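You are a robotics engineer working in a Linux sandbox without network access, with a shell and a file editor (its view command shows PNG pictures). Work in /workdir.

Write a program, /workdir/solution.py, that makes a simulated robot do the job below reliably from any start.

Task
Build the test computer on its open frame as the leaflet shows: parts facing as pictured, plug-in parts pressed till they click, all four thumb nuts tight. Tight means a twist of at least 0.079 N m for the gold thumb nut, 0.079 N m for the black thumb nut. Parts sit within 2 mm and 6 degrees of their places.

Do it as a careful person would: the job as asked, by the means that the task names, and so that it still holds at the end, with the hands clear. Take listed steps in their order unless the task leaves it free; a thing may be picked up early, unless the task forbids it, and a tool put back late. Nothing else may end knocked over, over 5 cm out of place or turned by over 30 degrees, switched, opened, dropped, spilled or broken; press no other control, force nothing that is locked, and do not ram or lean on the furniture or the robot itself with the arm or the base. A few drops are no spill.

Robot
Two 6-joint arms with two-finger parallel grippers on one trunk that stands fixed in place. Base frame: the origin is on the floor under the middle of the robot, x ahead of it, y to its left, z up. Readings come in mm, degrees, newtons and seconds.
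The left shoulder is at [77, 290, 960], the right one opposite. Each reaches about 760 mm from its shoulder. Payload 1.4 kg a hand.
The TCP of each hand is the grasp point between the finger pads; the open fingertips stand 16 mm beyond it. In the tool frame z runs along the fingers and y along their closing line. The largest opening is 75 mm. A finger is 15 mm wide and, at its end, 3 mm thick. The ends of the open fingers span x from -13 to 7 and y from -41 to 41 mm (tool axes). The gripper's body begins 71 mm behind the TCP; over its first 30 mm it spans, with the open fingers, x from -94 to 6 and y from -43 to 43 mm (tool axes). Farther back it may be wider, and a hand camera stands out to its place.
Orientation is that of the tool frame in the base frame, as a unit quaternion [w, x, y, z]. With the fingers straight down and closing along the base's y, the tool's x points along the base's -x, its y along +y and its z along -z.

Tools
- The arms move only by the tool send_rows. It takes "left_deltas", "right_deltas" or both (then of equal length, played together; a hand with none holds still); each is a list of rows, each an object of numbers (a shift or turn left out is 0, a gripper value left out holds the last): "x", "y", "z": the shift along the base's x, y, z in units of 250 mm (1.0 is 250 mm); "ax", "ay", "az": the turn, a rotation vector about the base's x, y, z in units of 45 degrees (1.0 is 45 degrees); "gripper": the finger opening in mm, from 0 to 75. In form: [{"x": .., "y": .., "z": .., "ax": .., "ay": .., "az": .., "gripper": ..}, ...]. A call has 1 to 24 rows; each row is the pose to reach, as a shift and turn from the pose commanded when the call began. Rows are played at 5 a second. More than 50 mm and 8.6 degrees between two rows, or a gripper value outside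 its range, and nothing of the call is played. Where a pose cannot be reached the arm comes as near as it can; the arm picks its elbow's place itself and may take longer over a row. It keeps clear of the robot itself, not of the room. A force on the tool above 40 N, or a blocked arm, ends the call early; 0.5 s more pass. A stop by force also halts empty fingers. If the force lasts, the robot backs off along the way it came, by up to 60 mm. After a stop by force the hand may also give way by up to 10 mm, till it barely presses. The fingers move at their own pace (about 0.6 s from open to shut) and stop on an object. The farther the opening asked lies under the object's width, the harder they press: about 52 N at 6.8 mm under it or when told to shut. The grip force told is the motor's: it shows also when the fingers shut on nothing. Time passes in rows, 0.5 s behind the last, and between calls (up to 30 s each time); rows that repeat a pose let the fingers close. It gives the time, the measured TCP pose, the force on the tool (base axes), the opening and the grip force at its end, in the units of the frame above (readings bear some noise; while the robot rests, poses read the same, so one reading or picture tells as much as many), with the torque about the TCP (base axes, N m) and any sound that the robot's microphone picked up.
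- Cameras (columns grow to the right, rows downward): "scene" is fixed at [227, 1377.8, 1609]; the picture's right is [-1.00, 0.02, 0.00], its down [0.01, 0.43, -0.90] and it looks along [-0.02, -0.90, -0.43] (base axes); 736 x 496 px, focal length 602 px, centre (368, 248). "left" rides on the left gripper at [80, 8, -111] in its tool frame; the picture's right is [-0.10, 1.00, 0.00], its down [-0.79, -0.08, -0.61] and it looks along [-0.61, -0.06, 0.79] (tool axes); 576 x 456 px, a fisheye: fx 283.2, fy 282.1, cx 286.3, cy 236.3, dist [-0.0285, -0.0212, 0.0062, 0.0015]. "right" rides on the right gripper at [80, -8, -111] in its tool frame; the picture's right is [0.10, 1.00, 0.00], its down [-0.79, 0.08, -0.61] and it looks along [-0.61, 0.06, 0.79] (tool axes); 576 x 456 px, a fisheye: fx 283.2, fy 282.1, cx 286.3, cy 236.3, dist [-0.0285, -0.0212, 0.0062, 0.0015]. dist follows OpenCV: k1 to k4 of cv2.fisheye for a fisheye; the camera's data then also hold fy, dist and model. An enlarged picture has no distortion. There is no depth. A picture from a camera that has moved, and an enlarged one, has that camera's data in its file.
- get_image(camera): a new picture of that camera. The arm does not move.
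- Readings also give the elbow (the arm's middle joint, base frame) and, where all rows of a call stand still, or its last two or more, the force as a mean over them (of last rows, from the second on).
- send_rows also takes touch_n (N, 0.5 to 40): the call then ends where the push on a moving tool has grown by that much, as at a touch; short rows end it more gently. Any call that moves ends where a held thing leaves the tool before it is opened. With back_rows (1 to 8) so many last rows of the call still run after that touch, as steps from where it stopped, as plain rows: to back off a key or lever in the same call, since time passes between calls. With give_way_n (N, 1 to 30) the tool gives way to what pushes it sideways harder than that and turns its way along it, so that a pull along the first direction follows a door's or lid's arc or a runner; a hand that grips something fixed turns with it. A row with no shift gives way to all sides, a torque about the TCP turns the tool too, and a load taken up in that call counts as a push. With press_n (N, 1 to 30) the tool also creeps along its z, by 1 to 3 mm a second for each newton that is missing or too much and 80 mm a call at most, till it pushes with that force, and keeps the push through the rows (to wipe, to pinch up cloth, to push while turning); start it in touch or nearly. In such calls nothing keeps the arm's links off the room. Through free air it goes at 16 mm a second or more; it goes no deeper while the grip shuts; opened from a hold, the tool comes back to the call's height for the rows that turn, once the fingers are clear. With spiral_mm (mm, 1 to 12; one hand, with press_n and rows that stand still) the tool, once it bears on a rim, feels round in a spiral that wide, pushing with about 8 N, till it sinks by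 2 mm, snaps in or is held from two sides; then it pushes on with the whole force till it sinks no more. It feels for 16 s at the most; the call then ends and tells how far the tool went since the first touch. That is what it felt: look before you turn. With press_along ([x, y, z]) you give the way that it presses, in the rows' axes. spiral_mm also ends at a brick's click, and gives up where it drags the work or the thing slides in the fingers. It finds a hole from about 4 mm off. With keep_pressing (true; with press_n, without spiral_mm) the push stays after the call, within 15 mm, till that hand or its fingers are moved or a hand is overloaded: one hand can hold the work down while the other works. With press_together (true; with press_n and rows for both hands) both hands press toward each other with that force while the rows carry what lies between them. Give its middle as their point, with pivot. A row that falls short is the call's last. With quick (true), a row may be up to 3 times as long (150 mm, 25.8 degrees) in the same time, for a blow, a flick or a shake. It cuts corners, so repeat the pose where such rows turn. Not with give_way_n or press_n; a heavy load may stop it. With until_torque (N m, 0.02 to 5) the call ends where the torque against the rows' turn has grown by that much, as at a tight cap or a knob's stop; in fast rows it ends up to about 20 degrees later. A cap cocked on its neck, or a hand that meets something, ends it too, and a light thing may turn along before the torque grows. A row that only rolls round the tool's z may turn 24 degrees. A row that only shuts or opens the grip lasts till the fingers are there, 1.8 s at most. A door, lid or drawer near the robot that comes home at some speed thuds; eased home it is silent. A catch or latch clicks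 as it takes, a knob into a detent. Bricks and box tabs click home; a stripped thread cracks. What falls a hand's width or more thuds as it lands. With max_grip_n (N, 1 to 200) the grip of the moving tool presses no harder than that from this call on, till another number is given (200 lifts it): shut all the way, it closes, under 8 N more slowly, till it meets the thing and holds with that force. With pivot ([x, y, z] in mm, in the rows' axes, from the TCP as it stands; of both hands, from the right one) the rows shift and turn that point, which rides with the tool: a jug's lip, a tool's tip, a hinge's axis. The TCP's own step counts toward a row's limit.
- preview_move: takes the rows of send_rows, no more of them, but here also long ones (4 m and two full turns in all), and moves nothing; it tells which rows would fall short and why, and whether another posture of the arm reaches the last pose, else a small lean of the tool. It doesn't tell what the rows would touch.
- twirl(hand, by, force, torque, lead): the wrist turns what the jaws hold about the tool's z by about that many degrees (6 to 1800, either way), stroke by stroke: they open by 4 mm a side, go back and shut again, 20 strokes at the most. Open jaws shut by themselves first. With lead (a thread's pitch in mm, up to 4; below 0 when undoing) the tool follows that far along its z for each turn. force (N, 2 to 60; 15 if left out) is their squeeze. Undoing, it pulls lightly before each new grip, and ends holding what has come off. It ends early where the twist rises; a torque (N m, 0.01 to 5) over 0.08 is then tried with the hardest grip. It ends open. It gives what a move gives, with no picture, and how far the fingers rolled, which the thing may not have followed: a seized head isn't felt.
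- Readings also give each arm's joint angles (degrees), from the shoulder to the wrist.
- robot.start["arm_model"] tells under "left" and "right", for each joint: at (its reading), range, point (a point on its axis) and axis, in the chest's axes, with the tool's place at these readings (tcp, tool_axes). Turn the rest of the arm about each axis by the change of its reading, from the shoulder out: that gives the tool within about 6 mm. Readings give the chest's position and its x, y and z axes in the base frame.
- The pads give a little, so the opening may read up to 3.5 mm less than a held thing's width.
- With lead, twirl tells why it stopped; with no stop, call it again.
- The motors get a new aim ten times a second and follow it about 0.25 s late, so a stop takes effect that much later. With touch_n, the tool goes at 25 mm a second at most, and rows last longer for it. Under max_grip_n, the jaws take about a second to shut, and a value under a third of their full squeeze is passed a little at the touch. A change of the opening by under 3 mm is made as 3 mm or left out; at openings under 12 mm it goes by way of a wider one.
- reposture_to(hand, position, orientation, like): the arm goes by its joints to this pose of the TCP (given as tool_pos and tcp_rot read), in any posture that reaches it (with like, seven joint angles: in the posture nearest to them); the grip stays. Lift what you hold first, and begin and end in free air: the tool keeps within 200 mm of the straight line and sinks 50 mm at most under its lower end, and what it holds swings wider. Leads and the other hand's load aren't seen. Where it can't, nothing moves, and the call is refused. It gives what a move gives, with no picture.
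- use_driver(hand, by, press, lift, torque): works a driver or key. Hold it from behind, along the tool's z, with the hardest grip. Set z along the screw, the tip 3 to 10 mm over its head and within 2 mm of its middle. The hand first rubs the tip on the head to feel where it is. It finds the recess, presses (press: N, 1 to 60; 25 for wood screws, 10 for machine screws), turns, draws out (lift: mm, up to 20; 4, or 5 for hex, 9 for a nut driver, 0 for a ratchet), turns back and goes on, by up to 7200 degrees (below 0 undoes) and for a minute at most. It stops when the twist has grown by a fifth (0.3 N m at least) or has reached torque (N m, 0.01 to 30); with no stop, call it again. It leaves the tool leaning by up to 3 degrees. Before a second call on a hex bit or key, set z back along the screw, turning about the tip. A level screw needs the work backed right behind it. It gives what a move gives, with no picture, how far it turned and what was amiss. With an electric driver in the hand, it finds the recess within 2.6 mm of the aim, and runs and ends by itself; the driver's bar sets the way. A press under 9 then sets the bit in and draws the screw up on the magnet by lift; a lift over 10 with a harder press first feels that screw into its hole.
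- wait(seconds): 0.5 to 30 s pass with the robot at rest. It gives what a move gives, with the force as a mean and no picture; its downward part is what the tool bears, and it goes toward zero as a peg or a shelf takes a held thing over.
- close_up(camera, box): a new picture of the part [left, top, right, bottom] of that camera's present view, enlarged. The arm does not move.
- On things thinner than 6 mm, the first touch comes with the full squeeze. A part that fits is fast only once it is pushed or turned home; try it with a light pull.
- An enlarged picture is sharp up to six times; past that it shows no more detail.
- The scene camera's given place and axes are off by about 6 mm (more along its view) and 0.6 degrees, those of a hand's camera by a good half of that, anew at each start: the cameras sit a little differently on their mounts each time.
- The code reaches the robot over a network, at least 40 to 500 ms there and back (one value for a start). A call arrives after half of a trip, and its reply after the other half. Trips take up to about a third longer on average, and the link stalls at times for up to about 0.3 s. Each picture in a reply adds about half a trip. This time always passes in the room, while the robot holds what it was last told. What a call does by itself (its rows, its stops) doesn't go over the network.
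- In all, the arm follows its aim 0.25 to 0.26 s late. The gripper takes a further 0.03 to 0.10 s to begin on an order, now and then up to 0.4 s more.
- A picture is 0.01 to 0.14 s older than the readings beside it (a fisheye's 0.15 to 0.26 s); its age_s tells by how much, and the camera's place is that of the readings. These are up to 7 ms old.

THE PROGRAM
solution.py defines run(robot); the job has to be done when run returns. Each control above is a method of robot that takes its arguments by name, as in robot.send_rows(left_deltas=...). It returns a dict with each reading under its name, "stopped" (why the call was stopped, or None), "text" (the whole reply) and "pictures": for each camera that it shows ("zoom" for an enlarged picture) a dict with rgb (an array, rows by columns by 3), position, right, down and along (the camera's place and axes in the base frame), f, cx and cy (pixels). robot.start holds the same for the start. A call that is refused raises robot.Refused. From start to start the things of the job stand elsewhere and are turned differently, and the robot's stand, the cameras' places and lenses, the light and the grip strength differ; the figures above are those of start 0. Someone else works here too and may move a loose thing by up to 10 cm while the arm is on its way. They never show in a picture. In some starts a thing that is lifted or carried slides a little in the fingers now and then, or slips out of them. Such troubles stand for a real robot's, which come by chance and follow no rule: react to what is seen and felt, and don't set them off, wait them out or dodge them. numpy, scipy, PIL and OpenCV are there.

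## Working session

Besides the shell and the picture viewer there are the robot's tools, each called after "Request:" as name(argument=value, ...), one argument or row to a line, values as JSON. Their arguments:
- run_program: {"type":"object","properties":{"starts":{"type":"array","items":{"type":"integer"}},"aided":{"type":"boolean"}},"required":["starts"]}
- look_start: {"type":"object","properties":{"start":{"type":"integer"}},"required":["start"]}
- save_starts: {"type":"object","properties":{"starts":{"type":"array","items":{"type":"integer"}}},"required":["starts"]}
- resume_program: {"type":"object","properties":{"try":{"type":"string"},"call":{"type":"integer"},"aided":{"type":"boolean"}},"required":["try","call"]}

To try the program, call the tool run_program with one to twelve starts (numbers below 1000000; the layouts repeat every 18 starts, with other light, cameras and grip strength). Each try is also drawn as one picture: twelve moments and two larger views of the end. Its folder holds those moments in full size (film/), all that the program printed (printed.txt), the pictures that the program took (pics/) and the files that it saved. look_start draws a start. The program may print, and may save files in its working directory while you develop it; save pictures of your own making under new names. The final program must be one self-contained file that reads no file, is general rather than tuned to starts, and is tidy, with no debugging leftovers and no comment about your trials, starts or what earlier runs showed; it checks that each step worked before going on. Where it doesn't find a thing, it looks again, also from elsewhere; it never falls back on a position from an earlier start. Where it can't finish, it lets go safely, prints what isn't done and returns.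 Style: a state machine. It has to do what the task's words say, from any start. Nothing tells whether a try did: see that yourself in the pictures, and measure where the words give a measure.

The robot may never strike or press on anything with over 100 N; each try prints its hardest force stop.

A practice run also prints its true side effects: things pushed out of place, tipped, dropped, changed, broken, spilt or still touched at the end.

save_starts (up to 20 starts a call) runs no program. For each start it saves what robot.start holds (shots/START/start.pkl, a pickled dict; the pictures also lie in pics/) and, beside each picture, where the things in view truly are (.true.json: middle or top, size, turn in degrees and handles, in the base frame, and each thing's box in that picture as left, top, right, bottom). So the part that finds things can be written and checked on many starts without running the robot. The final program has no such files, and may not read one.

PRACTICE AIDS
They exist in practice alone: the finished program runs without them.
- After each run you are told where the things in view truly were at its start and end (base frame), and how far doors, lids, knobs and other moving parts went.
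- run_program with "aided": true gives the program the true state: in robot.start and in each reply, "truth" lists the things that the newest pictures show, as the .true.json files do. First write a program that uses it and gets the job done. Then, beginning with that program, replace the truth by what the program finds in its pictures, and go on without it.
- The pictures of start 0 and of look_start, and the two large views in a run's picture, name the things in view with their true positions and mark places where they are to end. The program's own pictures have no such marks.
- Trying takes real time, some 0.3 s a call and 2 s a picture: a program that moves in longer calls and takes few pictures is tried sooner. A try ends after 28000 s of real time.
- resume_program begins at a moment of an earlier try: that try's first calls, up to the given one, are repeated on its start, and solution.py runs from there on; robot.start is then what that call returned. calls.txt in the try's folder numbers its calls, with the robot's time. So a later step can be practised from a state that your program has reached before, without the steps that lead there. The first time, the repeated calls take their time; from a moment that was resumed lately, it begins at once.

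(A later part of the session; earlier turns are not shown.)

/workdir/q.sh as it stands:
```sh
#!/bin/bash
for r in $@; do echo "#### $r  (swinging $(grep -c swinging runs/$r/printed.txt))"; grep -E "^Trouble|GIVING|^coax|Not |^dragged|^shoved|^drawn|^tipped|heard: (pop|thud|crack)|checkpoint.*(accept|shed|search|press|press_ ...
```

Request:
run_program(
  starts=[38,37,36,31],
)

```text
start 38: the program ran to its end; ended at 2611 s after 1235 calls; force stops 2, the hardest at 46 N; side effects: none; picture: runs/064_start38/film.png
truly, at the start (base frame, mm): open test frame middle [622.0, 2.0, 756.0], turned -107.0 degrees; bare mainboard middle [615.0, 245.0, 776.0], turned -90.0 degrees; desktop processor middle [465.0, 305.0, 758.0], turned -90.0 degrees; contact frame middle [465.0, 215.0, 759.0], turned -90.0 degrees; gold thumb nut middle [474.0, 399.0, 747.0], turned 77.0 degrees; purple memory module middle [449.0, -260.0, 760.0], turned -90.0 degrees; gold thumb nut middle [433.0, -66.0, 747.0], turned -87.0 degrees; black thumb nut middle [409.0, 111.0, 747.0], turned 18.0 degrees; purple memory module middle [490.0, -260.0, 760.0], turned -90.0 degrees; chipset heat sink middle [461.0, -30.0, 749.0], turned 79.0 degrees; start button module middle [434.0, 31.0, 748.0], turned -67.0 degrees; plug-in power module middle [470.0, -376.0, 763.0], turned -90.0 degrees; tower cooler middle [480.0, -462.0, 767.0], turned -88.0 degrees; cooler fan middle [552.0, -230.0, 784.0], turned -90.0 degrees; slim graphics card middle [615.0, -380.0, 783.0], turned -90.0 degrees; test drive middle [595.0, -323.0, 794.0], turned -90.0 degrees
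truly, at the end (base frame, mm): open test frame middle [491.0, 5.0, 756.0], turned -89.0 degrees; bare mainboard middle [491.0, 24.0, 777.0], turned -90.0 degrees; desktop processor middle [507.0, 13.0, 768.0], turned -90.0 degrees; contact frame middle [507.0, 13.0, 772.0], turned -89.0 degrees; gold thumb nut middle [414.0, -54.0, 770.0], turned 36.0 degrees; black thumb nut middle [764.0, 200.0, 747.0], turned -142.0 degrees; purple memory module middle [428.0, 24.0, 781.0], turned -90.0 degrees; gold thumb nut middle [412.0, 102.0, 770.0], turned 144.0 degrees; black thumb nut middle [507.0, 54.0, 783.0], turned -28.0 degrees; purple memory module middle [447.0, 24.0, 781.0], turned -90.0 degrees; chipset heat sink middle [478.0, 77.0, 774.0], turned 91.0 degrees; start button module middle [430.0, -95.0, 762.0], turned 91.0 degrees; plug-in power module middle [487.0, -51.0, 784.0], turned -90.0 degrees; tower cooler middle [491.0, 12.0, 824.0], turned -90.0 degrees; cooler fan middle [473.0, 12.0, 840.0], turned -90.0 degrees; slim graphics card middle [507.0, 108.0, 804.0], turned -90.0 degrees
[506.  117.7 765.3]
306 meas frame         ok  q0.52 s0.50 c0.54 n104 su1.3 tw[ 0.1  0.5 -0.1 -0.  -0.   0. ] @[490.1  22.5 740.3]
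307 meas card          ok  q0.54 s0.53 c0.56 n634 su1.0 tw[ 0.1 -0.3  0.1 -0.1  0.1 -0. ] @[505.7 117.5 765.6]
inspect [ 0.14 -0.54] 0.46 3.8
== checkpoint 1195 press card t=2531 real=3176
308 meas frame         ok  q0.64 s0.64 c0.63 n201 su0.8 tw[-0.4 -0.1  0.2 -0.   0.1  0.1] @[489.6  21.9 740.6]
309 meas card          ok  q0.48 s0.53 c0.44 n618 su1.4 tw[ 0.3  0.2 -0.1  0.   0.  -0.1] @[505.8 118.  765.6]
press 14.0 0.26 [1.98 0.28 1.43] [-0.14 -0.4   0.39] [ 0.6  1.7 14.9] 
press 21.0 0.25 [1.29 0.26 0.81] [-0.06 -0.32  0.4 ] [-2.3  2.6 20.3] 
press 27.0 0.74 [-0.87  0.74 -1.5 ] [ 0.11 -0.01  0.41] [-2.6  4.2 26.2] 
press 30.05 0.82 [-2.63  0.8  -5.77] [0.38 0.37 0.26] [-4.1  4.2 29.2] 
   #1211 send_rows [] stopped in row 3 (left hand): the force on the tool passed its limit at 42 N (the readings are from after the stop); the commanded pose is now the measured one []
== checkpoint 1214 check card t=2574 real=3222
310 meas frame         ok  q0.63 s0.61 c0.65 n185 su2.4 tw[-1.1 -1.5  0.1 -0.1  0.1 -0.2] @[488.7  20.3 740.5]
311 meas card          ok  q0.49 s0.54 c0.45 n591 su1.8 tw[-0.8  3.9 -1.7 -5.7 -1.5 -0.1] @[505.4 118.  765.6]
inspect [0.2  0.07] 0.94 3.24
== checkpoint 1216 press card t=2575 real=3224
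312 meas frame         ok  q0.60 s0.56 c0.64 n202 su3.6 tw[ 1.   0.9 -0.2  0.2 -0.1  0.2] @[491.   22.9 740.2]
313 meas card          ok  q0.48 s0.52 c0.44 n591 su2.5 tw[ 0.   0.7 -0.2 -0.2  0.   0.1] @[505.4 118.6 765.4]
press 14.0 1.5 [0.3  1.5  1.57] [0.02 0.11 0.41] [-0.6  2.1 14.6] 
press 21.0 1.66 [-0.79  1.66  1.23] [0.09 0.03 0.42] [-1.8  3.7 21.8] 
press 27.0 2.23 [-3.05  2.21 -1.41] [0.37 0.57 0.27] [-2.9  4.3 25.6] 
press 30.18 2.33 [-4.49  2.29 -5.83] [0.43 0.47 0.28] [-2.4  4.3 29.2] 
   #1229 send_rows ['heard: snap'] stopped in row 2 (left hand): the force on the tool passed its limit at 46 N (the readings are from after the stop); the commanded pose is now the measured one []
== checkpoint 1232 check card t=2604 real=3265
314 meas frame         ok  q0.58 s0.58 c0.58 n199 su1.8 tw[-0.9 -1.   0.  -0.1  0.  -0.2] @[488.9  20.8 740.4]
315 meas card          ok  q0.48 s0.55 c0.42 n617 su1.2 tw[ 0.4 -0.   0.4 -0.5  0.2 -0.2] @[505.4 117.6 764. ]
inspect [ 0.25 -0.38] 0.2 0.51
== checkpoint 1234 accept card t=2606 real=3268
== checkpoint 1234 finish card t=2606 real=3268
END calls 1235 t 2611.0 real 3271 cpu 365

start 37: the program ran to its end; ended at 2413 s after 930 calls; force stops 1, the hardest at 44 N; side effects: none; picture: runs/064_start37/film.png
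truly, at the start (base frame, mm): open test frame middle [545.0, 135.0, 756.0], turned -90.0 degrees; bare mainboard middle [565.0, 395.0, 776.0], turned -90.0 degrees; desktop processor middle [418.0, 459.0, 758.0], turned -86.0 degrees; contact frame middle [418.0, 364.0, 759.0], turned -89.0 degrees; gold thumb nut middle [385.0, 123.0, 747.0], turned 5.0 degrees; black thumb nut middle [358.0, 394.0, 747.0], turned 42.0 degrees; purple memory module middle [399.0, -110.0, 760.0], turned -90.0 degrees; gold thumb nut middle [414.0, 247.0, 747.0], turned 67.0 degrees; black thumb nut middle [711.0, 175.0, 747.0], turned -87.0 degrees; purple memory module middle [440.0, -110.0, 760.0], turned -90.0 degrees; chipset heat sink middle [502.0, 280.0, 749.0], turned 0.0 degrees; start button module middle [404.0, 59.0, 748.0], turned 116.0 degrees; plug-in power module middle [420.0, -227.0, 763.0], turned -90.0 degrees; tower cooler middle [635.0, -135.0, 774.0], turned 156.0 degrees; cooler fan middle [502.0, -80.0, 784.0], turned -90.0 degrees; slim graphics card middle [565.0, -230.0, 783.0], turned -90.0 degrees
truly, at the end (base frame, mm): open test frame middle [439.0, 154.0, 756.0], turned -94.0 degrees; bare mainboard middle [441.0, 174.0, 777.0], turned -94.0 degrees; contact frame middle [456.0, 160.0, 772.0], turned -94.0 degrees; gold thumb nut middle [358.0, 102.0, 770.0], turned -109.0 degrees; black thumb nut middle [459.0, 202.0, 783.0], turned -90.0 degrees; purple memory module middle [397.0, 176.0, 781.0], turned -94.0 degrees; gold thumb nut middle [368.0, 257.0, 770.0], turned 35.0 degrees; black thumb nut middle [453.0, 119.0, 783.0], turned -54.0 degrees; purple memory module middle [378.0, 178.0, 781.0], turned -94.0 degrees; chipset heat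 sink middle [432.0, 227.0, 774.0], turned 86.0 degrees; start button module middle [371.0, 60.0, 762.0], turned 86.0 degrees; plug-in power module middle [432.0, 98.0, 784.0], turned -94.0 degrees; tower cooler middle [441.0, 162.0, 824.0], turned -94.0 degrees; cooler fan middle [422.0, 163.0, 840.0], turned -94.0 degrees; slim graphics card middle [462.0, 256.0, 804.0], turned -94.0 degrees; test drive middle [467.0, 51.0, 803.0], turned -94.0 degrees
q0.61 s0.75 c0.50 n251 su1.2 tw[ 0.3  0.4 -0.3  0.5 -0.   0. ] @[460.3 252.1 776.8]
hover [ 1.75 -1.56] 12.86 13.82 [-0.01  0.52 -0.57  0.66  0.38  0.1 ]
hover [ 1.02 -1.19] 12.21 12.69 [-0.14  0.17 -0.18  0.33  0.02  0.11]
hover [ 0.45 -0.11] 11.7 11.84 [-0.04 -0.02 -0.04  0.15 -0.08 -0.13]
lower [-0.09 -0.71] [7.5  7.64] [-0.6 -0.5  0.1] 
bear 4.0 [-0.29 -0.33] [3.92 3.96] [ 1.1 -0.2  0.5] 
lower [ 0.23 -0.71] [2.02 2.06] [0.3 0.  1.5] 
bear 6.0 [0.48 0.21] [1.62 1.75] [0.3 0.  4.1] 
bear 12.0 [0.24 1.19] [0.74 0.86] [ 0.6  1.  11. ] 
bear 18.0 [0.05 0.83] [-0.29  0.01] [ 0.   0.1 16.4] 
bear 23.0 [0.27 1.22] [-0.93 -0.8 ] [ 0.2 -0.6 21.4] 
bear 27.0 [0.03 1.72] [-1.41 -1.29] [-0.2 -1.3 25.1] 
== checkpoint 907 check card t=2359 real=3110
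256 meas frame         ok  q0.55 s0.52 c0.57 n260 su0.6 tw[ 0.1  0.   0.   0.   0.  -0. ] @[436.  158.8 740.4]
257 meas card          ok  q0.51 s0.61 c0.43 n344 su1.9 tw[-0.8  3.7 -1.1 -6.  -1.2 -0.2] @[458.7 253.1 766.3]
258 meas frame         ok  q0.66 s0.65 c0.68 n198 su0.6 tw[ 0.1 -0.2 -0.1 -0.   0.  -0. ] @[436.1 158.6 740.3]
259 meas card          ok  q0.62 s0.66 c0.57 n250 su1.3 tw[ 0.1  0.4 -0.6  0.1 -0.4  0. ] @[459.1 253.6 765.7]
inspect [0.28 0.01] 0.77 3.88
== checkpoint 910 press card t=2361 real=3115
260 meas frame         ok  q0.56 s0.60 c0.52 n145 su1.0 tw[ 0.4  0.6  0.5  0.1 -0.1 -0. ] @[436.5 159.4 740.9]
261 meas card          ok  q0.51 s0.51 c0.50 n574 su1.7 tw[ 0.1 -0.5 -0.5 -0.4  0.2  0.1] @[459.  252.7 765.5]
press 14.0 -1.07 [ 1.33 -1.16  0.34] [-0.42 -0.19  0.01] [ 0.5  1.5 15.3] 
press 21.0 -1.68 [ 0.74 -1.73 -0.38] [-0.57 -0.02  0.  ] [-1.1  2.6 19.4] 
press 27.0 -1.5 [-1.49 -1.4  -2.43] [-0.63  0.53  0.07] [-0.7  3.6 25.4] 
press 31.0 -1.7 [-2.95 -1.49 -7.17] [-0.61  1.02 -0.03] [-1.3  3.5 27.7] 
press 31.59 -1.88 [-2.92 -1.67 -7.37] [-0.6   1.03 -0.03] [-1.   2.8 31.2] 
   #924 send_rows ['heard: snap'] stopped in row 3 (left hand): the force on the tool passed its limit at 44 N (the readings are from after the stop); the commanded pose is now the measured one []
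== checkpoint 927 check card t=2404 real=3171
262 meas frame         ok  q0.56 s0.58 c0.53 n142 su1.3 tw[-0.1 -0.9  0.3 -0.1  0.  -0.1] @[435.9 157.7 740.7]
263 meas card          ok  q0.53 s0.56 c0.50 n561 su1.4 tw[-0.  -1.  -0.3  0.5 -0.   0.2] @[458.7 252.7 763.2]
inspect [ 0.05 -0.53] -0.13 -0.1
== checkpoint 929 accept card t=2406 real=3175
== checkpoint 929 finish card t=2406 real=3175
END calls 930 t 2413.2 real 3178 cpu 264

start 36: the program ran to its end; ended at 2137 s after 912 calls; force stops 1, the hardest at 41 N; side effects: none; picture: runs/064_start36/film.png
truly, at the start (base frame, mm): open test frame middle [518.0, 145.0, 756.0], turned -87.0 degrees; bare mainboard middle [565.0, 395.0, 776.0], turned -90.0 degrees; desktop processor middle [410.0, 455.0, 758.0], turned -95.0 degrees; contact frame middle [436.0, 363.0, 757.0], turned -90.0 degrees; gold thumb nut middle [363.0, 226.0, 747.0], turned -22.0 degrees; black thumb nut middle [397.0, -7.0, 747.0], turned 172.0 degrees; purple memory module middle [399.0, -110.0, 760.0], turned -90.0 degrees; gold thumb nut middle [361.0, -50.0, 747.0], turned 178.0 degrees; black thumb nut middle [647.0, 142.0, 747.0], turned -165.0 degrees; purple memory module middle [440.0, -110.0, 760.0], turned -90.0 degrees; chipset heat sink middle [366.0, 99.0, 749.0], turned 111.0 degrees; start button module middle [358.0, 32.0, 748.0], turned 87.0 degrees; plug-in power module middle [420.0, -227.0, 763.0], turned -90.0 degrees; tower cooler middle [720.0, -120.0, 767.0], turned 80.0 degrees; cooler fan middle [432.0, -299.0, 755.0], turned -7.0 degrees; slim graphics card middle [565.0, -230.0, 783.0], turned -90.0 degrees
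truly, at the end (base frame, mm): open test frame middle [456.0, 126.0, 756.0], turned -89.0 degrees; bare mainboard middle [456.0, 146.0, 777.0], turned -89.0 degrees; contact frame middle [471.0, 133.0, 772.0], turned -89.0 degrees; gold thumb nut middle [376.0, 222.0, 771.0], turned -112.0 degrees; black thumb nut middle [471.0, 176.0, 783.0], turned -150.0 degrees; purple memory module middle [412.0, 145.0, 781.0], turned -89.0 degrees; gold thumb nut middle [379.0, 66.0, 770.0], turned -31.0 degrees; black thumb nut middle [473.0, 92.0, 783.0], turned -162.0 degrees; purple memory module middle [393.0, 145.0, 781.0], turned -89.0 degrees; chipset heat sink middle [442.0, 198.0, 774.0], turned 1.0 degrees; start button module middle [396.0, 26.0, 762.0], turned -179.0 degrees; plug-in power module middle [453.0, 70.0, 784.0], turned -89.0 degrees; tower cooler middle [456.0, 134.0, 824.0], turned -89.0 degrees; cooler fan middle [438.0, 133.0, 840.0], turned -90.0 degrees; slim graphics card middle [470.0, 229.0, 804.0], turned -89.0 degrees; test drive middle [493.0, 26.0, 803.0], turned -89.0 degrees
2 4.5] 
bear 12.0 [2.13 0.66] [-0.68 -0.28] [ 0.4 -0.7 11. ] 
bear 18.0 [1.98 0.68] [-2.17 -1.76] [-1.4 -0.3 14.1] 
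bear 23.0 [2.43 0.85] [-3.15 -2.92] [-0.8 -0.6 20.5] 
bear 27.0 [2.78 1.39] [-4.32 -3.92] [ 0.2  0.6 24.4] 
witness None
251 meas frame         ok  q0.58 s0.56 c0.60 n212 su1.7 tw[-0.7  0.  -1.2  0.   0.1 -0. ] @[440.2 138.  739.1]
252 meas card          ok  q0.50 s0.60 c0.42 n388 su1.7 tw[ 0.5 -0.1 -0.4 -0.5  0.3  0.1] @[455.5 233.6 765.4]
253 meas frame         ok  q0.63 s0.59 c0.68 n172 su1.5 tw[ 0.4 -0.3  0.  -0.  -0.  -0. ] @[441.4 137.5 740.3]
254 meas card          ok  q0.49 s0.58 c0.42 n106 su0.6 tw[-0.1  0.2  0.   0.3 -0.1 -0. ] @[455.5 234.  765.6]
in touch [-0.42 -0.04] [1.54 2.04]
== checkpoint 889 check card t=2090 real=2787
255 meas frame         ok  q0.56 s0.56 c0.56 n255 su2.2 tw[-0.3  0.6  1.3  0.   0.1  0.1] @[440.7 138.4 741.6]
256 meas card          ok  q0.58 s0.62 c0.54 n372 su1.9 tw[-0.4  3.8 -1.2 -6.2 -0.8 -0.4] @[455.7 233.8 766.3]
257 meas frame         ok  q0.65 s0.59 c0.71 n179 su0.8 tw[-0.  -0.2 -0.  -0.  -0.  -0. ] @[441.1 137.7 740.3]
258 meas card          ok  q0.49 s0.53 c0.45 n134 su2.7 tw[-0.4  0.4 -0.5 -0.1 -0.9  0.2] @[455.8 234.2 766. ]
inspect [ 0.28 -0.35] 1.19 3.76
== checkpoint 892 press card t=2092 real=2792
259 meas frame         ok  q0.67 s0.63 c0.71 n205 su1.2 tw[-0.4  0.4  0.2 -0.1  0.1 -0. ] @[440.7 138.1 740.5]
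260 meas card          ok  q0.49 s0.56 c0.43 n624 su1.3 tw[-0.2 -0.2 -0.2 -0.1  0.   0.2] @[455.8 233.7 766. ]
press 14.0 0.43 [-1.66  0.41  0.34] [-0.05  0.66  0.22] [ 1.3  2.1 11.3] 
press 21.0 0.33 [-1.36  0.31 -1.25] [-0.05  0.68  0.23] [ 1.3  2.1 19.4] 
press 27.0 0.08 [-3.06  0.04 -3.89] [0.04 1.08 0.22] [ 0.2  3.3 24.8] 
press 31.0 0.28 [-3.75  0.24 -7.12] [0.05 1.56 0.21] [ 1.3  3.5 27.9] 
press 35.0 -0.01 [-4.06 -0.05 -9.2 ] [0.05 1.73 0.21] [ 1.6  3.4 31.7] 
   #906 send_rows ['heard: snap'] stopped in row 3 (left hand): the force on the tool passed its limit at 41 N (the readings are from after the stop); the commanded pose is now the measured one []
== checkpoint 909 check card t=2130 real=2839
261 meas frame         ok  q0.66 s0.61 c0.70 n204 su1.6 tw[-1.2 -0.8  0.  -0.1  0.1 -0.2] @[439.9 137.1 740.4]
262 meas card          ok  q0.45 s0.50 c0.40 n629 su1.3 tw[ 0.3 -0.2  1.2 -0.3  0.2 -0. ] @[455.8 233.7 764.8]
inspect [ 0.13 -0.22] 0.75 1.11
== checkpoint 911 accept card t=2132 real=2842
== checkpoint 911 finish card t=2132 real=2842
END calls 912 t 2136.5 real 2844 cpu 258

start 31: the program ran to its end; ended at 2156 s after 970 calls; force stops 1, the hardest at 44 N; side effects: none; picture: runs/064_start31/film.png
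truly, at the start (base frame, mm): open test frame middle [605.0, 79.0, 756.0], turned -88.0 degrees; bare mainboard middle [565.0, 345.0, 776.0], turned -90.0 degrees; desktop processor middle [415.0, 405.0, 758.0], turned -90.0 degrees; contact frame middle [415.0, 310.0, 759.0], turned -90.0 degrees; gold thumb nut middle [413.0, 491.0, 747.0], turned -126.0 degrees; black thumb nut middle [460.0, 121.0, 747.0], turned 77.0 degrees; purple memory module middle [399.0, -160.0, 760.0], turned -90.0 degrees; gold thumb nut middle [367.0, 67.0, 747.0], turned -4.0 degrees; black thumb nut middle [413.0, 149.0, 747.0], turned 13.0 degrees; purple memory module middle [440.0, -160.0, 760.0], turned -90.0 degrees; chipset heat sink middle [449.0, 9.0, 749.0], turned 67.0 degrees; start button module middle [344.0, -304.0, 748.0], turned 76.0 degrees; plug-in power module middle [420.0, -277.0, 763.0], turned -90.0 degrees; tower cooler middle [696.0, -299.0, 767.0], turned 178.0 degrees; cooler fan middle [453.0, -386.0, 752.0], turned -135.0 degrees; slim graphics card middle [565.0, -280.0, 783.0], turned -90.0 degrees
truly, at the end (base frame, mm): open test frame middle [469.0, 102.0, 756.0], turned -90.0 degrees; bare mainboard middle [469.0, 122.0, 777.0], turned -90.0 degrees; contact frame middle [485.0, 109.0, 772.0], turned -90.0 degrees; gold thumb nut middle [391.0, 200.0, 770.0], turned -65.0 degrees; black thumb nut middle [485.0, 151.0, 783.0], turned 14.0 degrees; purple memory module middle [425.0, 122.0, 781.0], turned -90.0 degrees; gold thumb nut middle [391.0, 44.0, 770.0], turned 99.0 degrees; black thumb nut middle [485.0, 67.0, 783.0], turned -104.0 degrees; purple memory module middle [406.0, 122.0, 781.0], turned -90.0 degrees; chipset heat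 sink middle [457.0, 175.0, 774.0], turned 90.0 degrees; start button module middle [406.0, 3.0, 762.0], turned 0.0 degrees; plug-in power module middle [465.0, 46.0, 784.0], turned -90.0 degrees; tower cooler middle [469.0, 110.0, 824.0], turned -90.0 degrees; cooler fan middle [451.0, 110.0, 840.0], turned -90.0 degrees; slim graphics card middle [486.0, 205.0, 804.0], turned -90.0 degrees; test drive middle [503.0, 1.0, 803.0], turned -91.0 degrees
6 191.8 777. ]
273 meas frame         ok  q0.56 s0.59 c0.53 n102 su0.6 tw[-0.1  0.1  0.  -0.1 -0.  -0. ] @[454.8  95.1 740.3]
274 meas card          ok  q0.54 s0.50 c0.58 n741 su1.0 tw[ 1.1  0.   0.8 -0.1 -0.1  0.1] @[470.8 191.8 777.7]
hover [-0.78  1.2 ] 14.1 14.19 [-0.13  0.72 -1.05  0.68  0.45  0.38]
hover [-0.68 -1.6 ] 8.98 9.29 [ 0.02  0.06 -0.63  0.35  0.14  0.41]
hover [-0.27  0.3 ] 14.71 14.78 [-0.    0.2   0.24 -0.44  0.06 -0.  ]
lower [-0.15 -0.1 ] [6.44 6.51] [-0.5 -1.3 -1.9] 
lower [0.28 0.44] [2.39 2.55] [-0.5 -0.2 -0.3] 
bear 6.0 [-2.02  1.45] [0.07 0.72] [ 0.9 -0.3  3.3] 
bear 11.81 [-3.94  0.46] [-3.31 -2.03] [ 0.9 -1.5  8.8] 
== checkpoint 944 check card t=2106 real=2835
swinging [ 0.03 -0.27  0.56 -0.4   0.   -0.1 ]
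275 meas frame         ok  q0.51 s0.47 c0.56 n203 su1.9 tw[-0.7  1.4 -0.8  0.1  0.2  0.3] @[453.9  96.6 739.4]
276 meas card          ok  q0.60 s0.75 c0.48 n256 su2.4 tw[-1.9  4.  -1.9 -6.4 -2.3 -0.1] @[471.1 190.7 765.5]
277 meas frame         ok  q0.57 s0.59 c0.54 n120 su1.7 tw[ 0.1  0.3  0.5 -0.1  0.   0. ] @[455.   95.4 740.8]
278 meas card          ok  q0.52 s0.54 c0.51 n635 su2.1 tw[ 0.5 -0.1  0.3  0.   0.  -0. ] @[471.8 190.7 765.8]
inspect [ 0.27 -0.42] 0.33 3.92
== checkpoint 948 press card t=2107 real=2841
279 meas frame         ok  q0.54 s0.61 c0.49 n157 su1.9 tw[-0.4  1.2  0.6  0.1  0.1  0.1] @[454.3  96.5 740.9]
280 meas card          ok  q0.49 s0.53 c0.46 n585 su1.9 tw[ 0.1 -0.4 -0.4 -0.   0.1  0.2] @[471.9 190.4 765.3]
press 14.0 -2.87 [-1.28 -2.86 -0.91] [-0.74  0.5   0.16] [ 0.7  0.9 12.2] 
press 21.0 -4.0 [-1.19 -3.99 -2.81] [-0.89  0.5   0.19] [ 2.1  3.  20. ] 
press 27.0 -4.02 [-2.28 -4.   -4.89] [-1.16  0.9   0.14] [ 1.3  2.9 23.9] 
press 31.0 -4.2 [-2.98 -4.17 -6.76] [-1.24  0.97  0.08] [ 2.2  3.4 29.3] 
press 33.57 -3.79 [ -4.16  -3.76 -11.05] [-1.25  1.29  0.18] [ 1.5  4.4 30. ] 
   #964 send_rows ['heard: snap'] stopped in row 3 (left hand): the force on the tool passed its limit at 44 N (the readings are from after the stop); the commanded pose is now the measured one []
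== checkpoint 967 check card t=2148 real=2896
281 meas frame         ok  q0.56 s0.63 c0.50 n145 su1.2 tw[-0.1 -0.5  0.8 -0.1 -0.   0. ] @[454.7  94.8 741.1]
282 meas card          ok  q0.53 s0.57 c0.50 n579 su1.5 tw[ 0.3 -0.9 -0.3  0.5 -0.1  0.1] @[471.8 190.7 763.1]
inspect [ 0.37 -0.44] -0.25 -0.12
== checkpoint 969 accept card t=2150 real=2898
== checkpoint 969 finish card t=2150 real=2898
END calls 970 t 2155.6 real 2902 cpu 264
```

```bash
cd /workdir; ./q.sh 064_start38 064_start37 064_start36 064_start31 | cut -c1-330; for r in runs/064*; do echo $r $(grep -c "heard: snap'" $r/printed.txt); done
```

```text
#### 064_start38  (swinging 19)
(14 searches) 
  drawn [-45.96 -45.96   0.  ] [-47.44 -52.61   2.66] (70.84530525874202, 1.829004391575733) [ 7.4  3.7 -9.6] 8.2
  drawn [-56.29  32.5    0.  ] [-63.25  29.47  -0.  ] (69.60460255276828, 1.4310938496207901) [ 6.7 -6.8 -6. ] 8.2
  drawn [-33.81   9.06   0.  ] [-50.25   5.46   1.33] (49.77178834196179, 4.3778424801579146) [ 7.6 -4.3 -8.8] 8.2
367 accept mainboard t=662; 421 accept gold nut t=818; 472 accept gold nut t=962; 495 accept processor t=1009; 535 accept contact frame t=1097; 567 accept heat sink t=1161; 628 accept black nut t=1324; (19 searches) 
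  coax black nut drag left -21.35 0.0 [-46.46  51.4    0.  ] [714.98 265.01 740.01]
  dragged [-46.46  51.4    0.  ] [-59.39  49.32 -13.24] [ 2.  -1.6  0.5]
(6 searches) 
  coax black nut drag left -18.59 0.0 [-47.94  33.51   0.  ] [714.85 245.01 739.87]
  dragged [-47.94  33.51   0.  ] [-55.22  29.23 -12.42] [ 3.7 -1.5  2. ]
(1 searches) 
  coax black nut drag left -20.43 0.0 [-48.62  54.24   0.  ] [714.92 265.11 740.99]
  dragged [-48.62  54.24   0.  ] [-54.43  48.79 -12.23] [ 2.9 -2.3  1.1]
(11 searches) 
  coax black nut drag left -19.88 0.0 [-49.73  54.18   0.  ] [714.9  264.99 739.65]
  dragged [-49.73  54.18   0.  ] [-57.24  51.05 -11.78] [ 2.3 -2.1  1.7]
(1 searches) 
  Trouble in 'make_room': the black nut cannot be got hold of
  Trouble in 'make_room': the black nut cannot be got hold of
  Trouble in 'make_room': the black nut cannot be got hold of
  Trouble in 'make_room': the black nut cannot be got hold of
  Trouble in 'make_room': the black nut cannot be got hold of
  Trouble in 'make_room': the black nut cannot be got hold of
  Trouble in 'make_room': the black nut cannot be got hold of
  Trouble in 'make_room': the black nut cannot be got hold of
  !!!! GIVING UP black nut
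878 accept power module t=1845; 911 accept memory t=1915; 942 accept memory t=1974; 982 press cooler t=2073; 997 accept cooler t=2101; 1041 press fan t=2211; 1058 accept fan t=2248; 1126 accept button t=2390; 1162 accept drive t=2456; 1195 press card t=2531; 1216 press card t=2575; 1234 accept card t=2606; 
  END calls 1235 t 2611.0 real 3271 cpu 365

#### 064_start37  (swinging 4)
(3 searches) 
  Trouble in 'put_down': the left arm was stopped: stopped in row 14 (left hand): the held thing left the tool
(2 searches) 
  drawn [-48.3  -12.94   0.  ] [-57.42 -10.28   2.57] (58.014218027157916, 2.198268224793392) [10.   2.2 -7.3] 8.2
  drawn [-56.29  32.5    0.  ] [-59.48  35.2    0.72] (68.9166210952703, 1.2689785545805454) [ 6.8 -4.2 -6.2] 8.2
224 accept mainboard t=474; 273 accept gold nut t=629; 324 accept gold nut t=790; 344 accept processor t=832; 365 accept contact frame t=877; 392 accept heat sink t=941; 442 accept black nut t=1106; 495 accept black nut t=1284; 533 refit power module t=1378; 553 accept power module t=1428; 588 press memory t=1511; 603 accept mem
  coax cooler shove right 18.37 0.0 [35.83  0.    0.  ] [ 630.21 -173.88  805.34]
  shoved [35.83  0.    0.  ] [37.24  6.44  2.54] [-2.9  0.  -0.3]
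697 accept cooler t=1800; 720 press fan t=1873; 733 accept fan t=1901; 778 accept button t=2008; 807 accept drive t=2082; 
  Trouble in 'hand_over': the fingers do not get round the card
910 press card t=2361; 929 accept card t=2406; 
  END calls 930 t 2413.2 real 3178 cpu 264

#### 064_start36  (swinging 3)
  drawn [-62.79 -16.82   0.  ] [-68.54 -18.51   2.96] (70.77956165238783, 1.766379833294191) [ 9.7  1.9 -7.3] 8.2
172 accept mainboard t=294; 221 accept gold nut t=437; 271 accept gold nut t=582; 293 accept processor t=628; 314 accept contact frame t=671; 339 accept heat sink t=722; 388 accept black nut t=861; 477 accept black nut t=1123; 515 refit power module t=1208; 534 accept power module t=1251; 567 accept memory t=1324; 605 accept mem
  coax fan tip_up right 7.11 0.0 None [ 414.72 -248.55  744.  ]
  tipped [ 4.38 -6.24  9.62] [-1.8 -0.5  0. ]
(1 searches) 
  coax fan drag right -40.45 54.0 [ -1.17 -23.01   0.  ] [ 415.   -290.    754.79]
  dragged [ -1.17 -23.01   0.  ] [ -8.61 -29.73  -2.44] [ 0.9 -0.7  0.2]
  coax fan tip_up right 6.91 0.0 None [ 410.72 -248.55  744.  ]
  tipped [ 2.23 -5.79  0.08] [-1.6 -0.9  5.2]
744 press fan t=1772; 758 accept fan t=1803; 804 press button t=1901; 818 accept button t=1926; 844 accept drive t=1982; 892 press card t=2092; 911 accept card t=2132; 
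  END calls 912 t 2136.5 real 2844 cpu 258

#### 064_start31  (swinging 11)
  drawn [-62.79  16.82   0.  ] [-63.15  23.72   1.73] (67.36488966149636, 1.539027778860929) [11.4 -0.7 -5.9] 8.5
  drawn [-43.3 -25.    0. ] [-36.13 -28.64   2.38] (46.329513646970035, 1.6435872892039662) [ 8.7  3.5 -8.8] 8.2
  drawn [-56.29  32.5    0.  ] [-63.38  28.97   0.99] (69.4631961794822, 2.1540694428608576) [ 7.9 -6.6 -7.1] 8.3
193 accept mainboard t=360; 239 accept gold nut t=491; 288 accept gold nut t=631; 313 accept processor t=684; 337 accept contact frame t=732; 365 press heat sink t=787; 379 accept heat sink t=811; 428 accept black nut t=948; 479 accept black nut t=1093; 515 accept power module t=1173; 551 press memory t=1248; 567 accept memory t
  coax fan drag right -47.18 54.0 [ 0.87 26.33  0.  ] [ 440.  -370.   750.7]
  dragged [ 0.87 26.33  0.  ] [ 4.38 24.74  0.58] [ 0.2 -2.6  7.3]
  coax fan drag right -33.3 54.0 [0.58 6.58 0.  ] [ 443.19 -364.19  751.37]
  dragged [0.58 6.58 0.  ] [1.68 9.82 0.34] [-0.4 -1.8  6.4]
  coax fan drag right -32.06 54.0 [-1.3  5.4  0. ] [ 443.19 -364.19  751.95]
  dragged [-1.3  5.4  0. ] [-0.35  8.68  0.55] [ 0.9 -2.8  4.8]
  coax fan drag right -30.82 54.0 [1.31 4.41 0.  ] [ 447.19 -364.19  752.03]
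  dragged [1.31 4.41 0.  ] [ 2.19 10.45 -0.02] [-2.  -1.8  4. ]
  coax fan drag right -29.07 54.0 [-0.33  3.38  0.  ] [ 447.19 -364.19  752.24]
  dragged [-0.33  3.38  0.  ] [1.36 9.   0.32] [ 0.  -2.8  6.3]
  coax fan drag right -28.52 54.0 [1.58 2.6  0.  ] [ 451.19 -364.19  752.3 ]
  dragged [1.58 2.6  0.  ] [2.57 9.44 0.32] [-1.6 -1.   3.5]
  coax fan drag right -26.41 54.0 [-0.02  1.82  0.  ] [ 451.19 -364.19  752.42]
  dragged [-0.02  1.82  0.  ] [0.42 5.99 0.46] [ 0.  -2.   5.4]
  coax fan drag right -25.5 54.0 [-0.97  0.94  0.  ] [ 451.19 -364.19  752.51]
  dragged [-0.97  0.94  0.  ] [-3.22 -0.01  0.76] [ 0.2 -3.   8.1]
  coax fan drag right -23.76 54.0 [-0.18 -0.49  0.  ] [ 451.19 -364.19  752.62]
  dragged [-0.18 -0.49  0.  ] [ 0.79 -9.48  0.  ] [0.1 0.6 5. ]
  coax fan tip_up right 7.27 0.0 None [ 451.19 -316.19  744.  ]
  tipped [-2.27 -4.9   0.26] [ 0.8 -0.7  4.1]
805 press fan t=1798; 819 accept fan t=1823; 881 accept button t=1960; 912 accept drive t=2022; 948 press card t=2107; 969 accept card t=2150; 
  END calls 970 t 2155.6 real 2902 cpu 264

runs/064_start31 9
runs/064_start36 9
runs/064_start37 9
runs/064_start38 9
```

```bash
cd /workdir; cat src/h_slide.py
```

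```text
# ------------------------------------------------- things that no grasp fits

class Chart:
    """The cheapest ways along which a thing can slide from where it lies."""

    STEP = 5

    def __init__(self, thing, relief, arms):
        hull = ConvexHull((apply(thing.pose, thing.shape.corners) - thing.middle)[:, :2])
        inner, outer = -hull.equations[:, 2].max(), np.linalg.norm(hull.points, axis=1).max()
        floor = max(relief.heights(thing.middle[:2] + 0.8 * hull.points[hull.vertices]).min() - BENCH_TOP, 0.0)
        tall, low, edge = (relief.spaces(*limits)[::self.STEP, ::self.STEP]
                           for limits in ((-np.inf, floor + 6.0), (-np.inf, floor + 2.0), (-1.0, np.inf)))
        self.points = np.moveaxis(np.indices(tall.shape), 0, -1) * self.STEP + Relief.CORNER
        reach = np.min([np.linalg.norm(self.points - arm.chain.base[:2], axis=-1) for arm in arms], axis=0)
        danger = sum(weight * np.maximum(need - space, 0) for weight, need, space in (
            (0.6, outer + 6, tall), (6.0, inner + 2, tall), (0.2, outer + 4, low), (3.0, inner + 2, low),
            (0.5, 45, edge), (8.0, 18, edge), (0.03, reach, 520)))
        index, links = np.arange(tall.size).reshape(tall.shape), []
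        for step in itertools.product(range(-2, 3), repeat=2):
            if math.gcd(*step) == 1:
                here, there = index[2:-2, 2:-2].ravel(), np.roll(index, step, (0, 1))[2:-2, 2:-2].ravel()
                worse = np.maximum(danger.flat[there] - danger.flat[here], 0)
                links.append((self.STEP * norm(step) * (1 + 0.05 * danger.flat[there]) + 4.0 * worse, here, there))
        weights, *ends = map(np.concatenate, zip(*links))
        graph = coo_matrix((weights, ends), (tall.size,) * 2)
        self.costs, self.before = dijkstra(graph, indices=self.cell(thing.middle), return_predecessors=True)

    def cell(self, point):
        cells = np.rint((point[..., :2] - Relief.CORNER) / self.STEP).astype(int)
        return np.ravel_multi_index(tuple(np.moveaxis(cells, -1, 0)), self.points.shape[:2], mode="clip")

    def legs(self, goal):
        """Ends of straight first legs of the way to a point."""
        cells = [self.cell(goal)]
        while self.before[cells[-1]] >= 0:
            cells.append(self.before[cells[-1]])
        way = np.vstack([self.points.reshape(-1, 2)[cells[:0:-1]], goal[:2]])
        straight = [k for k in range(1, len(way)) if norm(way[k] - way[0]) < 130
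                    and np.abs((way[:k] - way[0]) @ unit(way[k] - way[0])[::-1].dot(np.diag((1, -1)))).max() < 5.0]
        return [way[k] for k in sorted({math.ceil(share * max(straight, default=0)) for share in (1.0, 0.6, 0.3)})]


def tipping_path(flip):
    """Tool poses and forces that roll the flat fan up over a tray's edge, which is the y axis, with x into the tray."""
    contact, tools, forces = np.array([-80.0, 0.0, 11.0]), [], []
    for angle in range(0, 91, 10):
        axes = hand_axes(180, np.interp(angle, (0, 90), (-20, 0))) @ rz(flip)
        tools.append(pose(ry(angle) @ contact - axes @ rz(-flip) @ (2.8 if flip else 6.6, 0, TIP), axes))
        forces.append(-6.0 * unit(ry(angle) @ contact))
    return np.array(tools), np.array(forces)


@functools.lru_cache(maxsize=None)
def pointings():
    """Poses of a shut hand whose lowest point is the origin, each with its roll."""
    result = []
    for yaw, pitch, roll in itertools.product(range(-90, 91, 15), (0, 15, 30, 45, 55, 64), (0, 60, -60, 90, -90, 115, -115)):
        axes = hand_axes(yaw, pitch) @ rz(roll)
        tips = SHUT_TIPS @ axes.T
        result.append((pose(-tips[tips[:, 2] < tips[:, 2].min() + 0.3].mean(0), axes), roll))
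    return result


class Coaxer:
    """Plans to slide a thing with the fingertips until it can be grasped, or, for the flat fan, tipped up."""

    def __init__(self, planner):
        self.planner, self.scene, self.arms = planner, planner.scene, planner.arms

    def plan(self, thing):
        if not self.scene.is_loose(thing):
            return None
        relief, here = self.scene.relief(thing), self.scene.grounded(thing)
        lying = settled(thing.kind, here, apply(here, thing.shape.corners)[:, 2].min())
        if np.ptp(apply(lying, thing.shape.corners)[:, 2]) > 35:
            return self.shove(thing, relief)
        chart = Chart(thing, relief, self.arms)
        if (lying @ grasps_of(thing.kind).frames)[:, 2, 2].min() < -0.12:
            goal = self.handy_place(thing, here, lying, relief, chart)
            return None if goal is None else self.stroke(thing, relief, chart, goal, 0.0)
        tipping = self.tipping(thing, relief, chart)
        if tipping is None:
            return None
        goal = apply(tipping.place, (-48, 0, 0))
        askew = wrap(heading(tipping.place) - math.degrees(math.atan2(thing.pose[1, 1], thing.pose[0, 1])), 90)
        depth, along, _ = apply(inverse(tipping.place), thing.middle)
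        if -64 < depth < -36 and abs(along) < 9 and abs(askew) < 16:
            return tipping
        return self.stroke(thing, relief, chart, goal, askew)

    def handy_place(self, thing, here, lying, relief, chart):
        """The point nearest along the chart where the thing is easy to grasp, unless it is so where it lies."""
        points, grasps = chart.points[::3, ::3].reshape(-1, 2), grasps_of(thing.kind)
        points = points[np.argsort(chart.costs[chart.cell(points)])][6:1500]
        for part in np.array_split(points, 30) if self.unease(thing, here[None], relief)[0] > 9.5 else ():
            places = np.array([shifted(lying, np.r_[point - thing.middle[:2], 0]) for point in part])
            costs = (self.planner.taking_costs(grasps, places, relief, relief)[0] + grasps.costs).min((1, 2))
            if costs.min() < 9.0:
                return part[np.argmin(costs + chart.costs[chart.cell(part)] / 25)]

    def tipping(self, thing, relief, chart):
        """The move that tips the flat fan up at the best place along the trays' edges."""
        walls = []
        for tray, frame in trays():
            corners = apply(self.scene.bench.pose @ frame, tray.solids[0].corners[4:])
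            for first, last in zip(corners, np.roll(corners, -1, 0)):
                along = unit(last - first)
                axes = np.c_[np.cross(UP, along), -along, UP]
                walls += [pose(first + along * length, axes) for length in np.arange(25, norm(last - first) - 25, 4)]
        walls = np.array(walls)
        lying, standing, near = (relief.heights(placed(walls, sheet(oblong(xs, (-half, half), 0), 2.0))).max(1) - BENCH_TOP
                                 for xs, half in (((-92, -3), 44), ((2, 17), 44), ((2, 25), 54)))
        middles = placed(walls, np.array([[-48.0, 0, 0]]))[:, 0]
        aside = np.abs(np.einsum("ki,ki->k", thing.middle - middles, walls[:, :3, 1]))
        extra = chart.costs[chart.cell(middles)] / 40 + 3.0 * (near > 5) + np.minimum(aside, 12) / 8
        good = (lying < 1) & (standing < 5) & (relief.heights(middles) > BENCH_TOP - 1)
        walls, extra, moves = walls[good], extra[good], []
        for flip, opening in ((0, 40.0), (90, 0.0), (-90, 0.0)):
            tools = tipping_path(flip)[0][::3]
            path = Grasps([shifted(tools[0], (-25, 0, 0)), *tools], [opening] * 5, np.zeros(5))
            costs = self.planner.standing_costs(path, walls, relief)[0].max(2) + extra[:, None] + abs(flip) / 30
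            if np.isfinite(costs).any():
                k, side = np.unravel_index(costs.argmin(), costs.shape)
                moves.append(Move("tip_up", self.arms[side], flip, 0.0, walls[k], opening, costs.min()))
        return min(moves, key=lambda move: move.cost, default=None)

    def touches(self, thing, way, paired):
        """Ways to set the fingertips on a thing's top. Those of a flat hand find little hold there."""
        around = [26.0 * rz(angle)[:, 0] for angle in range(0, 360, 45) if not paired]
        for offset in [-5.0 * way] if thing.shape.radius < 20 else [0 * way, *around]:
            above = thing.middle + offset + 150.0 * UP
            drop = cast([(thing.shape, thing.pose)], above, -UP[None])[0][0]
            for pointing, roll in pointings() if np.isfinite(drop) else ():
                if not paired or thing.name == "fan" and not roll:
                    cost = 0.02 * norm(offset) + 0.05 * abs(np.cross(offset, way)[2]) + 15.0 * (lean(pointing) < 145)
                    yield shifted(pointing, above - drop * UP), 54.0 * paired, cost - paired

    @staticmethod
    def brink(thing, own, way):
        """Where a thing's top ends, going from its middle in some direction. own: its relief."""
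        line = thing.middle + np.outer(np.arange(thing.shape.radius), way)
        heights = own.heights(line)
        return np.c_[line[:, :2], heights][heights > heights.max() - 1.2][-1]

    def rakes(self, thing, own, way):
        """Ways to lay the shut fingers of a flat hand over a thing's far edge."""
        edge = self.brink(thing, own, -way)
        for pointing, _ in pointings():
            ahead = unit(pointing[:3, 2] * (1, 1, 0) + 1e-6 * way)
            if lean(pointing) < 145 and ahead @ way < -0.88:
                tool = shifted(pointing, edge + 8.0 * ahead)
                points = GLOVE.at(tool[None], np.zeros(1))[0]
                yield raised(tool, (own.heights(points) - points[:, 2]).max()), 0.0, 1.0

    def straddles(self, thing, own, way):
        """Ways for a flat hand to set the pad of its upper finger on a thing's near edge, with the lower one beside it."""
        for angle in range(0, 360, 20) if thing.shape.radius > 30 else ():
            edge = self.brink(thing, own, rz(angle)[:, 0])
            offset = (edge - thing.middle) * (1, 1, 0)
            for pointing, roll in pointings():
                axes, ahead = pointing[:3, :3], unit(pointing[:3, 2] * (1, 1, 0) + 1e-6 * way)
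                if abs(roll) == 90 and lean(pointing) < 140 and ahead @ unit(offset) < -0.6:
                    tool = pose(edge + 6.0 * ahead - axes @ (0.3, 10.0 * np.sign(axes[2, 1]), TIP), axes)
                    yield tool, 20.0, 3.0 + 0.08 * abs(np.cross(offset, way)[2]) - 0.03 * offset @ way

    def sweeps(self, thing, own, way):
        """Ways to set the shut fingertips behind a thick thing, so as to push it along."""
        edge = self.brink(thing, own, -way)
        for (pointing, _), space in itertools.product(pointings(), (8.0, 13.0)) if edge[2] > BENCH_TOP + 20 else ():
            yield shifted(pointing, edge - space * way - 11.0 * UP), 0.0, 5.0 + 0.3 * space

    def stroke(self, thing, relief, chart, goal, askew):
        """The best straight slide along the way to a goal, which with two fingertips also turns the thing."""
        whole, own, moves = self.scene.relief(), Relief([(thing.shape, thing.pose)]), []
        for end in chart.legs(goal):
            shift = np.r_[end - thing.middle[:2], 0.0]
            way, angle = unit(shift), np.clip(askew, -15 - 0.5 * norm(shift), 15 + 0.5 * norm(shift))
            single = [*self.touches(thing, way, False), *self.rakes(thing, own, way), *self.straddles(thing, own, way)]
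            for action, angle, holds in (("drag", angle, list(self.touches(thing, way, True))), ("drag", 0.0, single),
                                         ("shove", 0.0, list(self.sweeps(thing, own, way)))):
                if holds:
                    places = np.array([shifted(turned_about(thing.pose, thing.middle, rz(share * angle)), share * shift)
                                       for share in (0.25, 0.5, 0.75, 1.0)])
                    cost, arm, frame, opening = self.best_hold(thing, Grasps(*zip(*holds)), places, whole, relief)
                    cost -= 12.0 * math.log(norm(shift) + 5) + 0.2 * abs(angle)
                    moves.append(Move(action, arm, frame, 0.0, places[-1], opening, cost, shift + 5.0 * way * (action == "shove")))
        return min((move for move in moves if np.isfinite(move.cost)), key=lambda move: move.cost, default=None)

    def best_hold(self, thing, holds, places, whole, relief):
        """Cost, arm, pose on the thing and opening of the best of some hand poses with which to slide it through some places."""
        holds.frames = inverse(thing.pose) @ holds.frames
        costs = self.planner.standing_costs(holds, raised(thing.pose, 3.5)[None], whole)[0][0] + holds.costs
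        chosen = np.isfinite(costs).any(0)
        costs[:, chosen] += self.planner.standing_costs(holds.some(chosen), places, relief)[0].max(0)
        side, k = np.unravel_index(costs.argmin(), costs.shape)
        return costs.min(), self.arms[side], holds.frames[k], holds.widths[k]

    def walls(self, thing):
        """Points on a thing's steep sides that a fingertip can come down to, each with a way to push there."""
        own, span = Relief([(thing.shape, thing.pose)], self.scene.bare), np.arange(-thing.shape.radius - 10, thing.shape.radius)
        for angle, aside in itertools.product(range(0, 360, 20), span[::9]):
            way = rz(angle)[:, 0]
            line = thing.middle + aside * np.cross(UP, way) + np.outer(span, way)
            heights = own.heights(line)
            steep = heights[3:] - heights[:-3] > 14
            for k in np.flatnonzero(steep[:-1] & ~steep[1:]):
                for height in {heights[k + 3] - 9.0, np.clip(BENCH_TOP + 22.0, heights[k] + 5.0, heights[k + 3] - 9.0)}:
                    start = np.r_[line[k, :2], height] - 9.0 * way
                    (far,), _, (normal,), _ = cast([(thing.shape, thing.pose)], start, way[None])
                    if far < 20 and normal @ way < -0.75:
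                        yield start, start + far * way, way

    def unease(self, thing, places, relief):
        """How hard a thing is to grasp at some places, going by its best few grasps with and without its neighbours."""
        grasps, result = grasps_of(thing.kind), 0.0
        for share, ground in ((1.0, relief), (0.4, self.scene.bare)):
            costs = (self.planner.taking_costs(grasps, places, ground, ground)[0] + grasps.costs).reshape(len(places), -1)
            result += share * np.minimum(np.sort(costs)[:, :3], 16.0).mean(1)
        return result

    def shove(self, thing, relief):
        """The sideways push after which a tall thing is likely to be easiest to grasp."""
        planner, step, pushes = self.planner, 13.0, []
        snags = relief.maps[1].take(relief.cells(apply(thing.pose, thing.kind.skin))) - apply(thing.pose, thing.kind.skin)[:, 2]
        for start, contact, way in self.walls(thing):
            places = towed(thing, contact, 6 * step * way)
            points = placed(places, thing.kind.skin)
            snag = (relief.maps[1].take(relief.cells(points)) - points[..., 2] - np.maximum(snags, 1.0)).max(1)
            free = (snag < 6.0) & (relief.heights(points).min(1) > BENCH_TOP - 1) & [gap(thing.pose, place)[1] < 55 for place in places]
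            places = places[:np.argmin([*free, False])]
            if len(places) >= 2:
                costs = np.convolve(np.r_[22.4, self.unease(thing, places, relief), 22.4], (0.3, 0.5, 0.2), "valid")
                middles = placed(places, thing.shape.middle[None])[:, 0, :2]
                reach = np.min([np.linalg.norm(middles - arm.chain.base[:2], axis=1) for arm in self.arms], axis=0)
                costs += 0.02 * np.abs(reach - 450) + 0.1 * np.maximum(reach - 640, 0)
                costs += np.maximum.accumulate(np.maximum(snag[:len(places)], 0)) + 0.03 * (contact[2] - BENCH_TOP)
                k = costs.argmin()
                pushes.append((costs[k], start, contact - start + (k + 1) * step * way, places[k]))
        whole, moves = self.scene.relief(), []
        hands = Grasps([frame for frame, _ in pointings()], np.zeros(len(pointings())), np.zeros(len(pointings())))
        for cost, start, shift, place in sorted(pushes, key=lambda push: push[0]):
            costs = np.maximum(*(planner.standing_costs(hands, pose(point)[None], ground)[0][0]
                                 for point, ground in ((start, whole), (start + shift, relief))))
            side, k = np.unravel_index(costs.argmin(), costs.shape)
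            if np.isfinite(costs.min()):
                grasp = inverse(thing.pose) @ shifted(hands.frames[k], start)
                moves.append(Move("shove", self.arms[side], grasp, 0.0, place, 0.0, cost + 0.5 * costs.min(), shift))
            if len(moves) == 12:
                break
        return min(moves, key=lambda move: move.cost, default=None)
```

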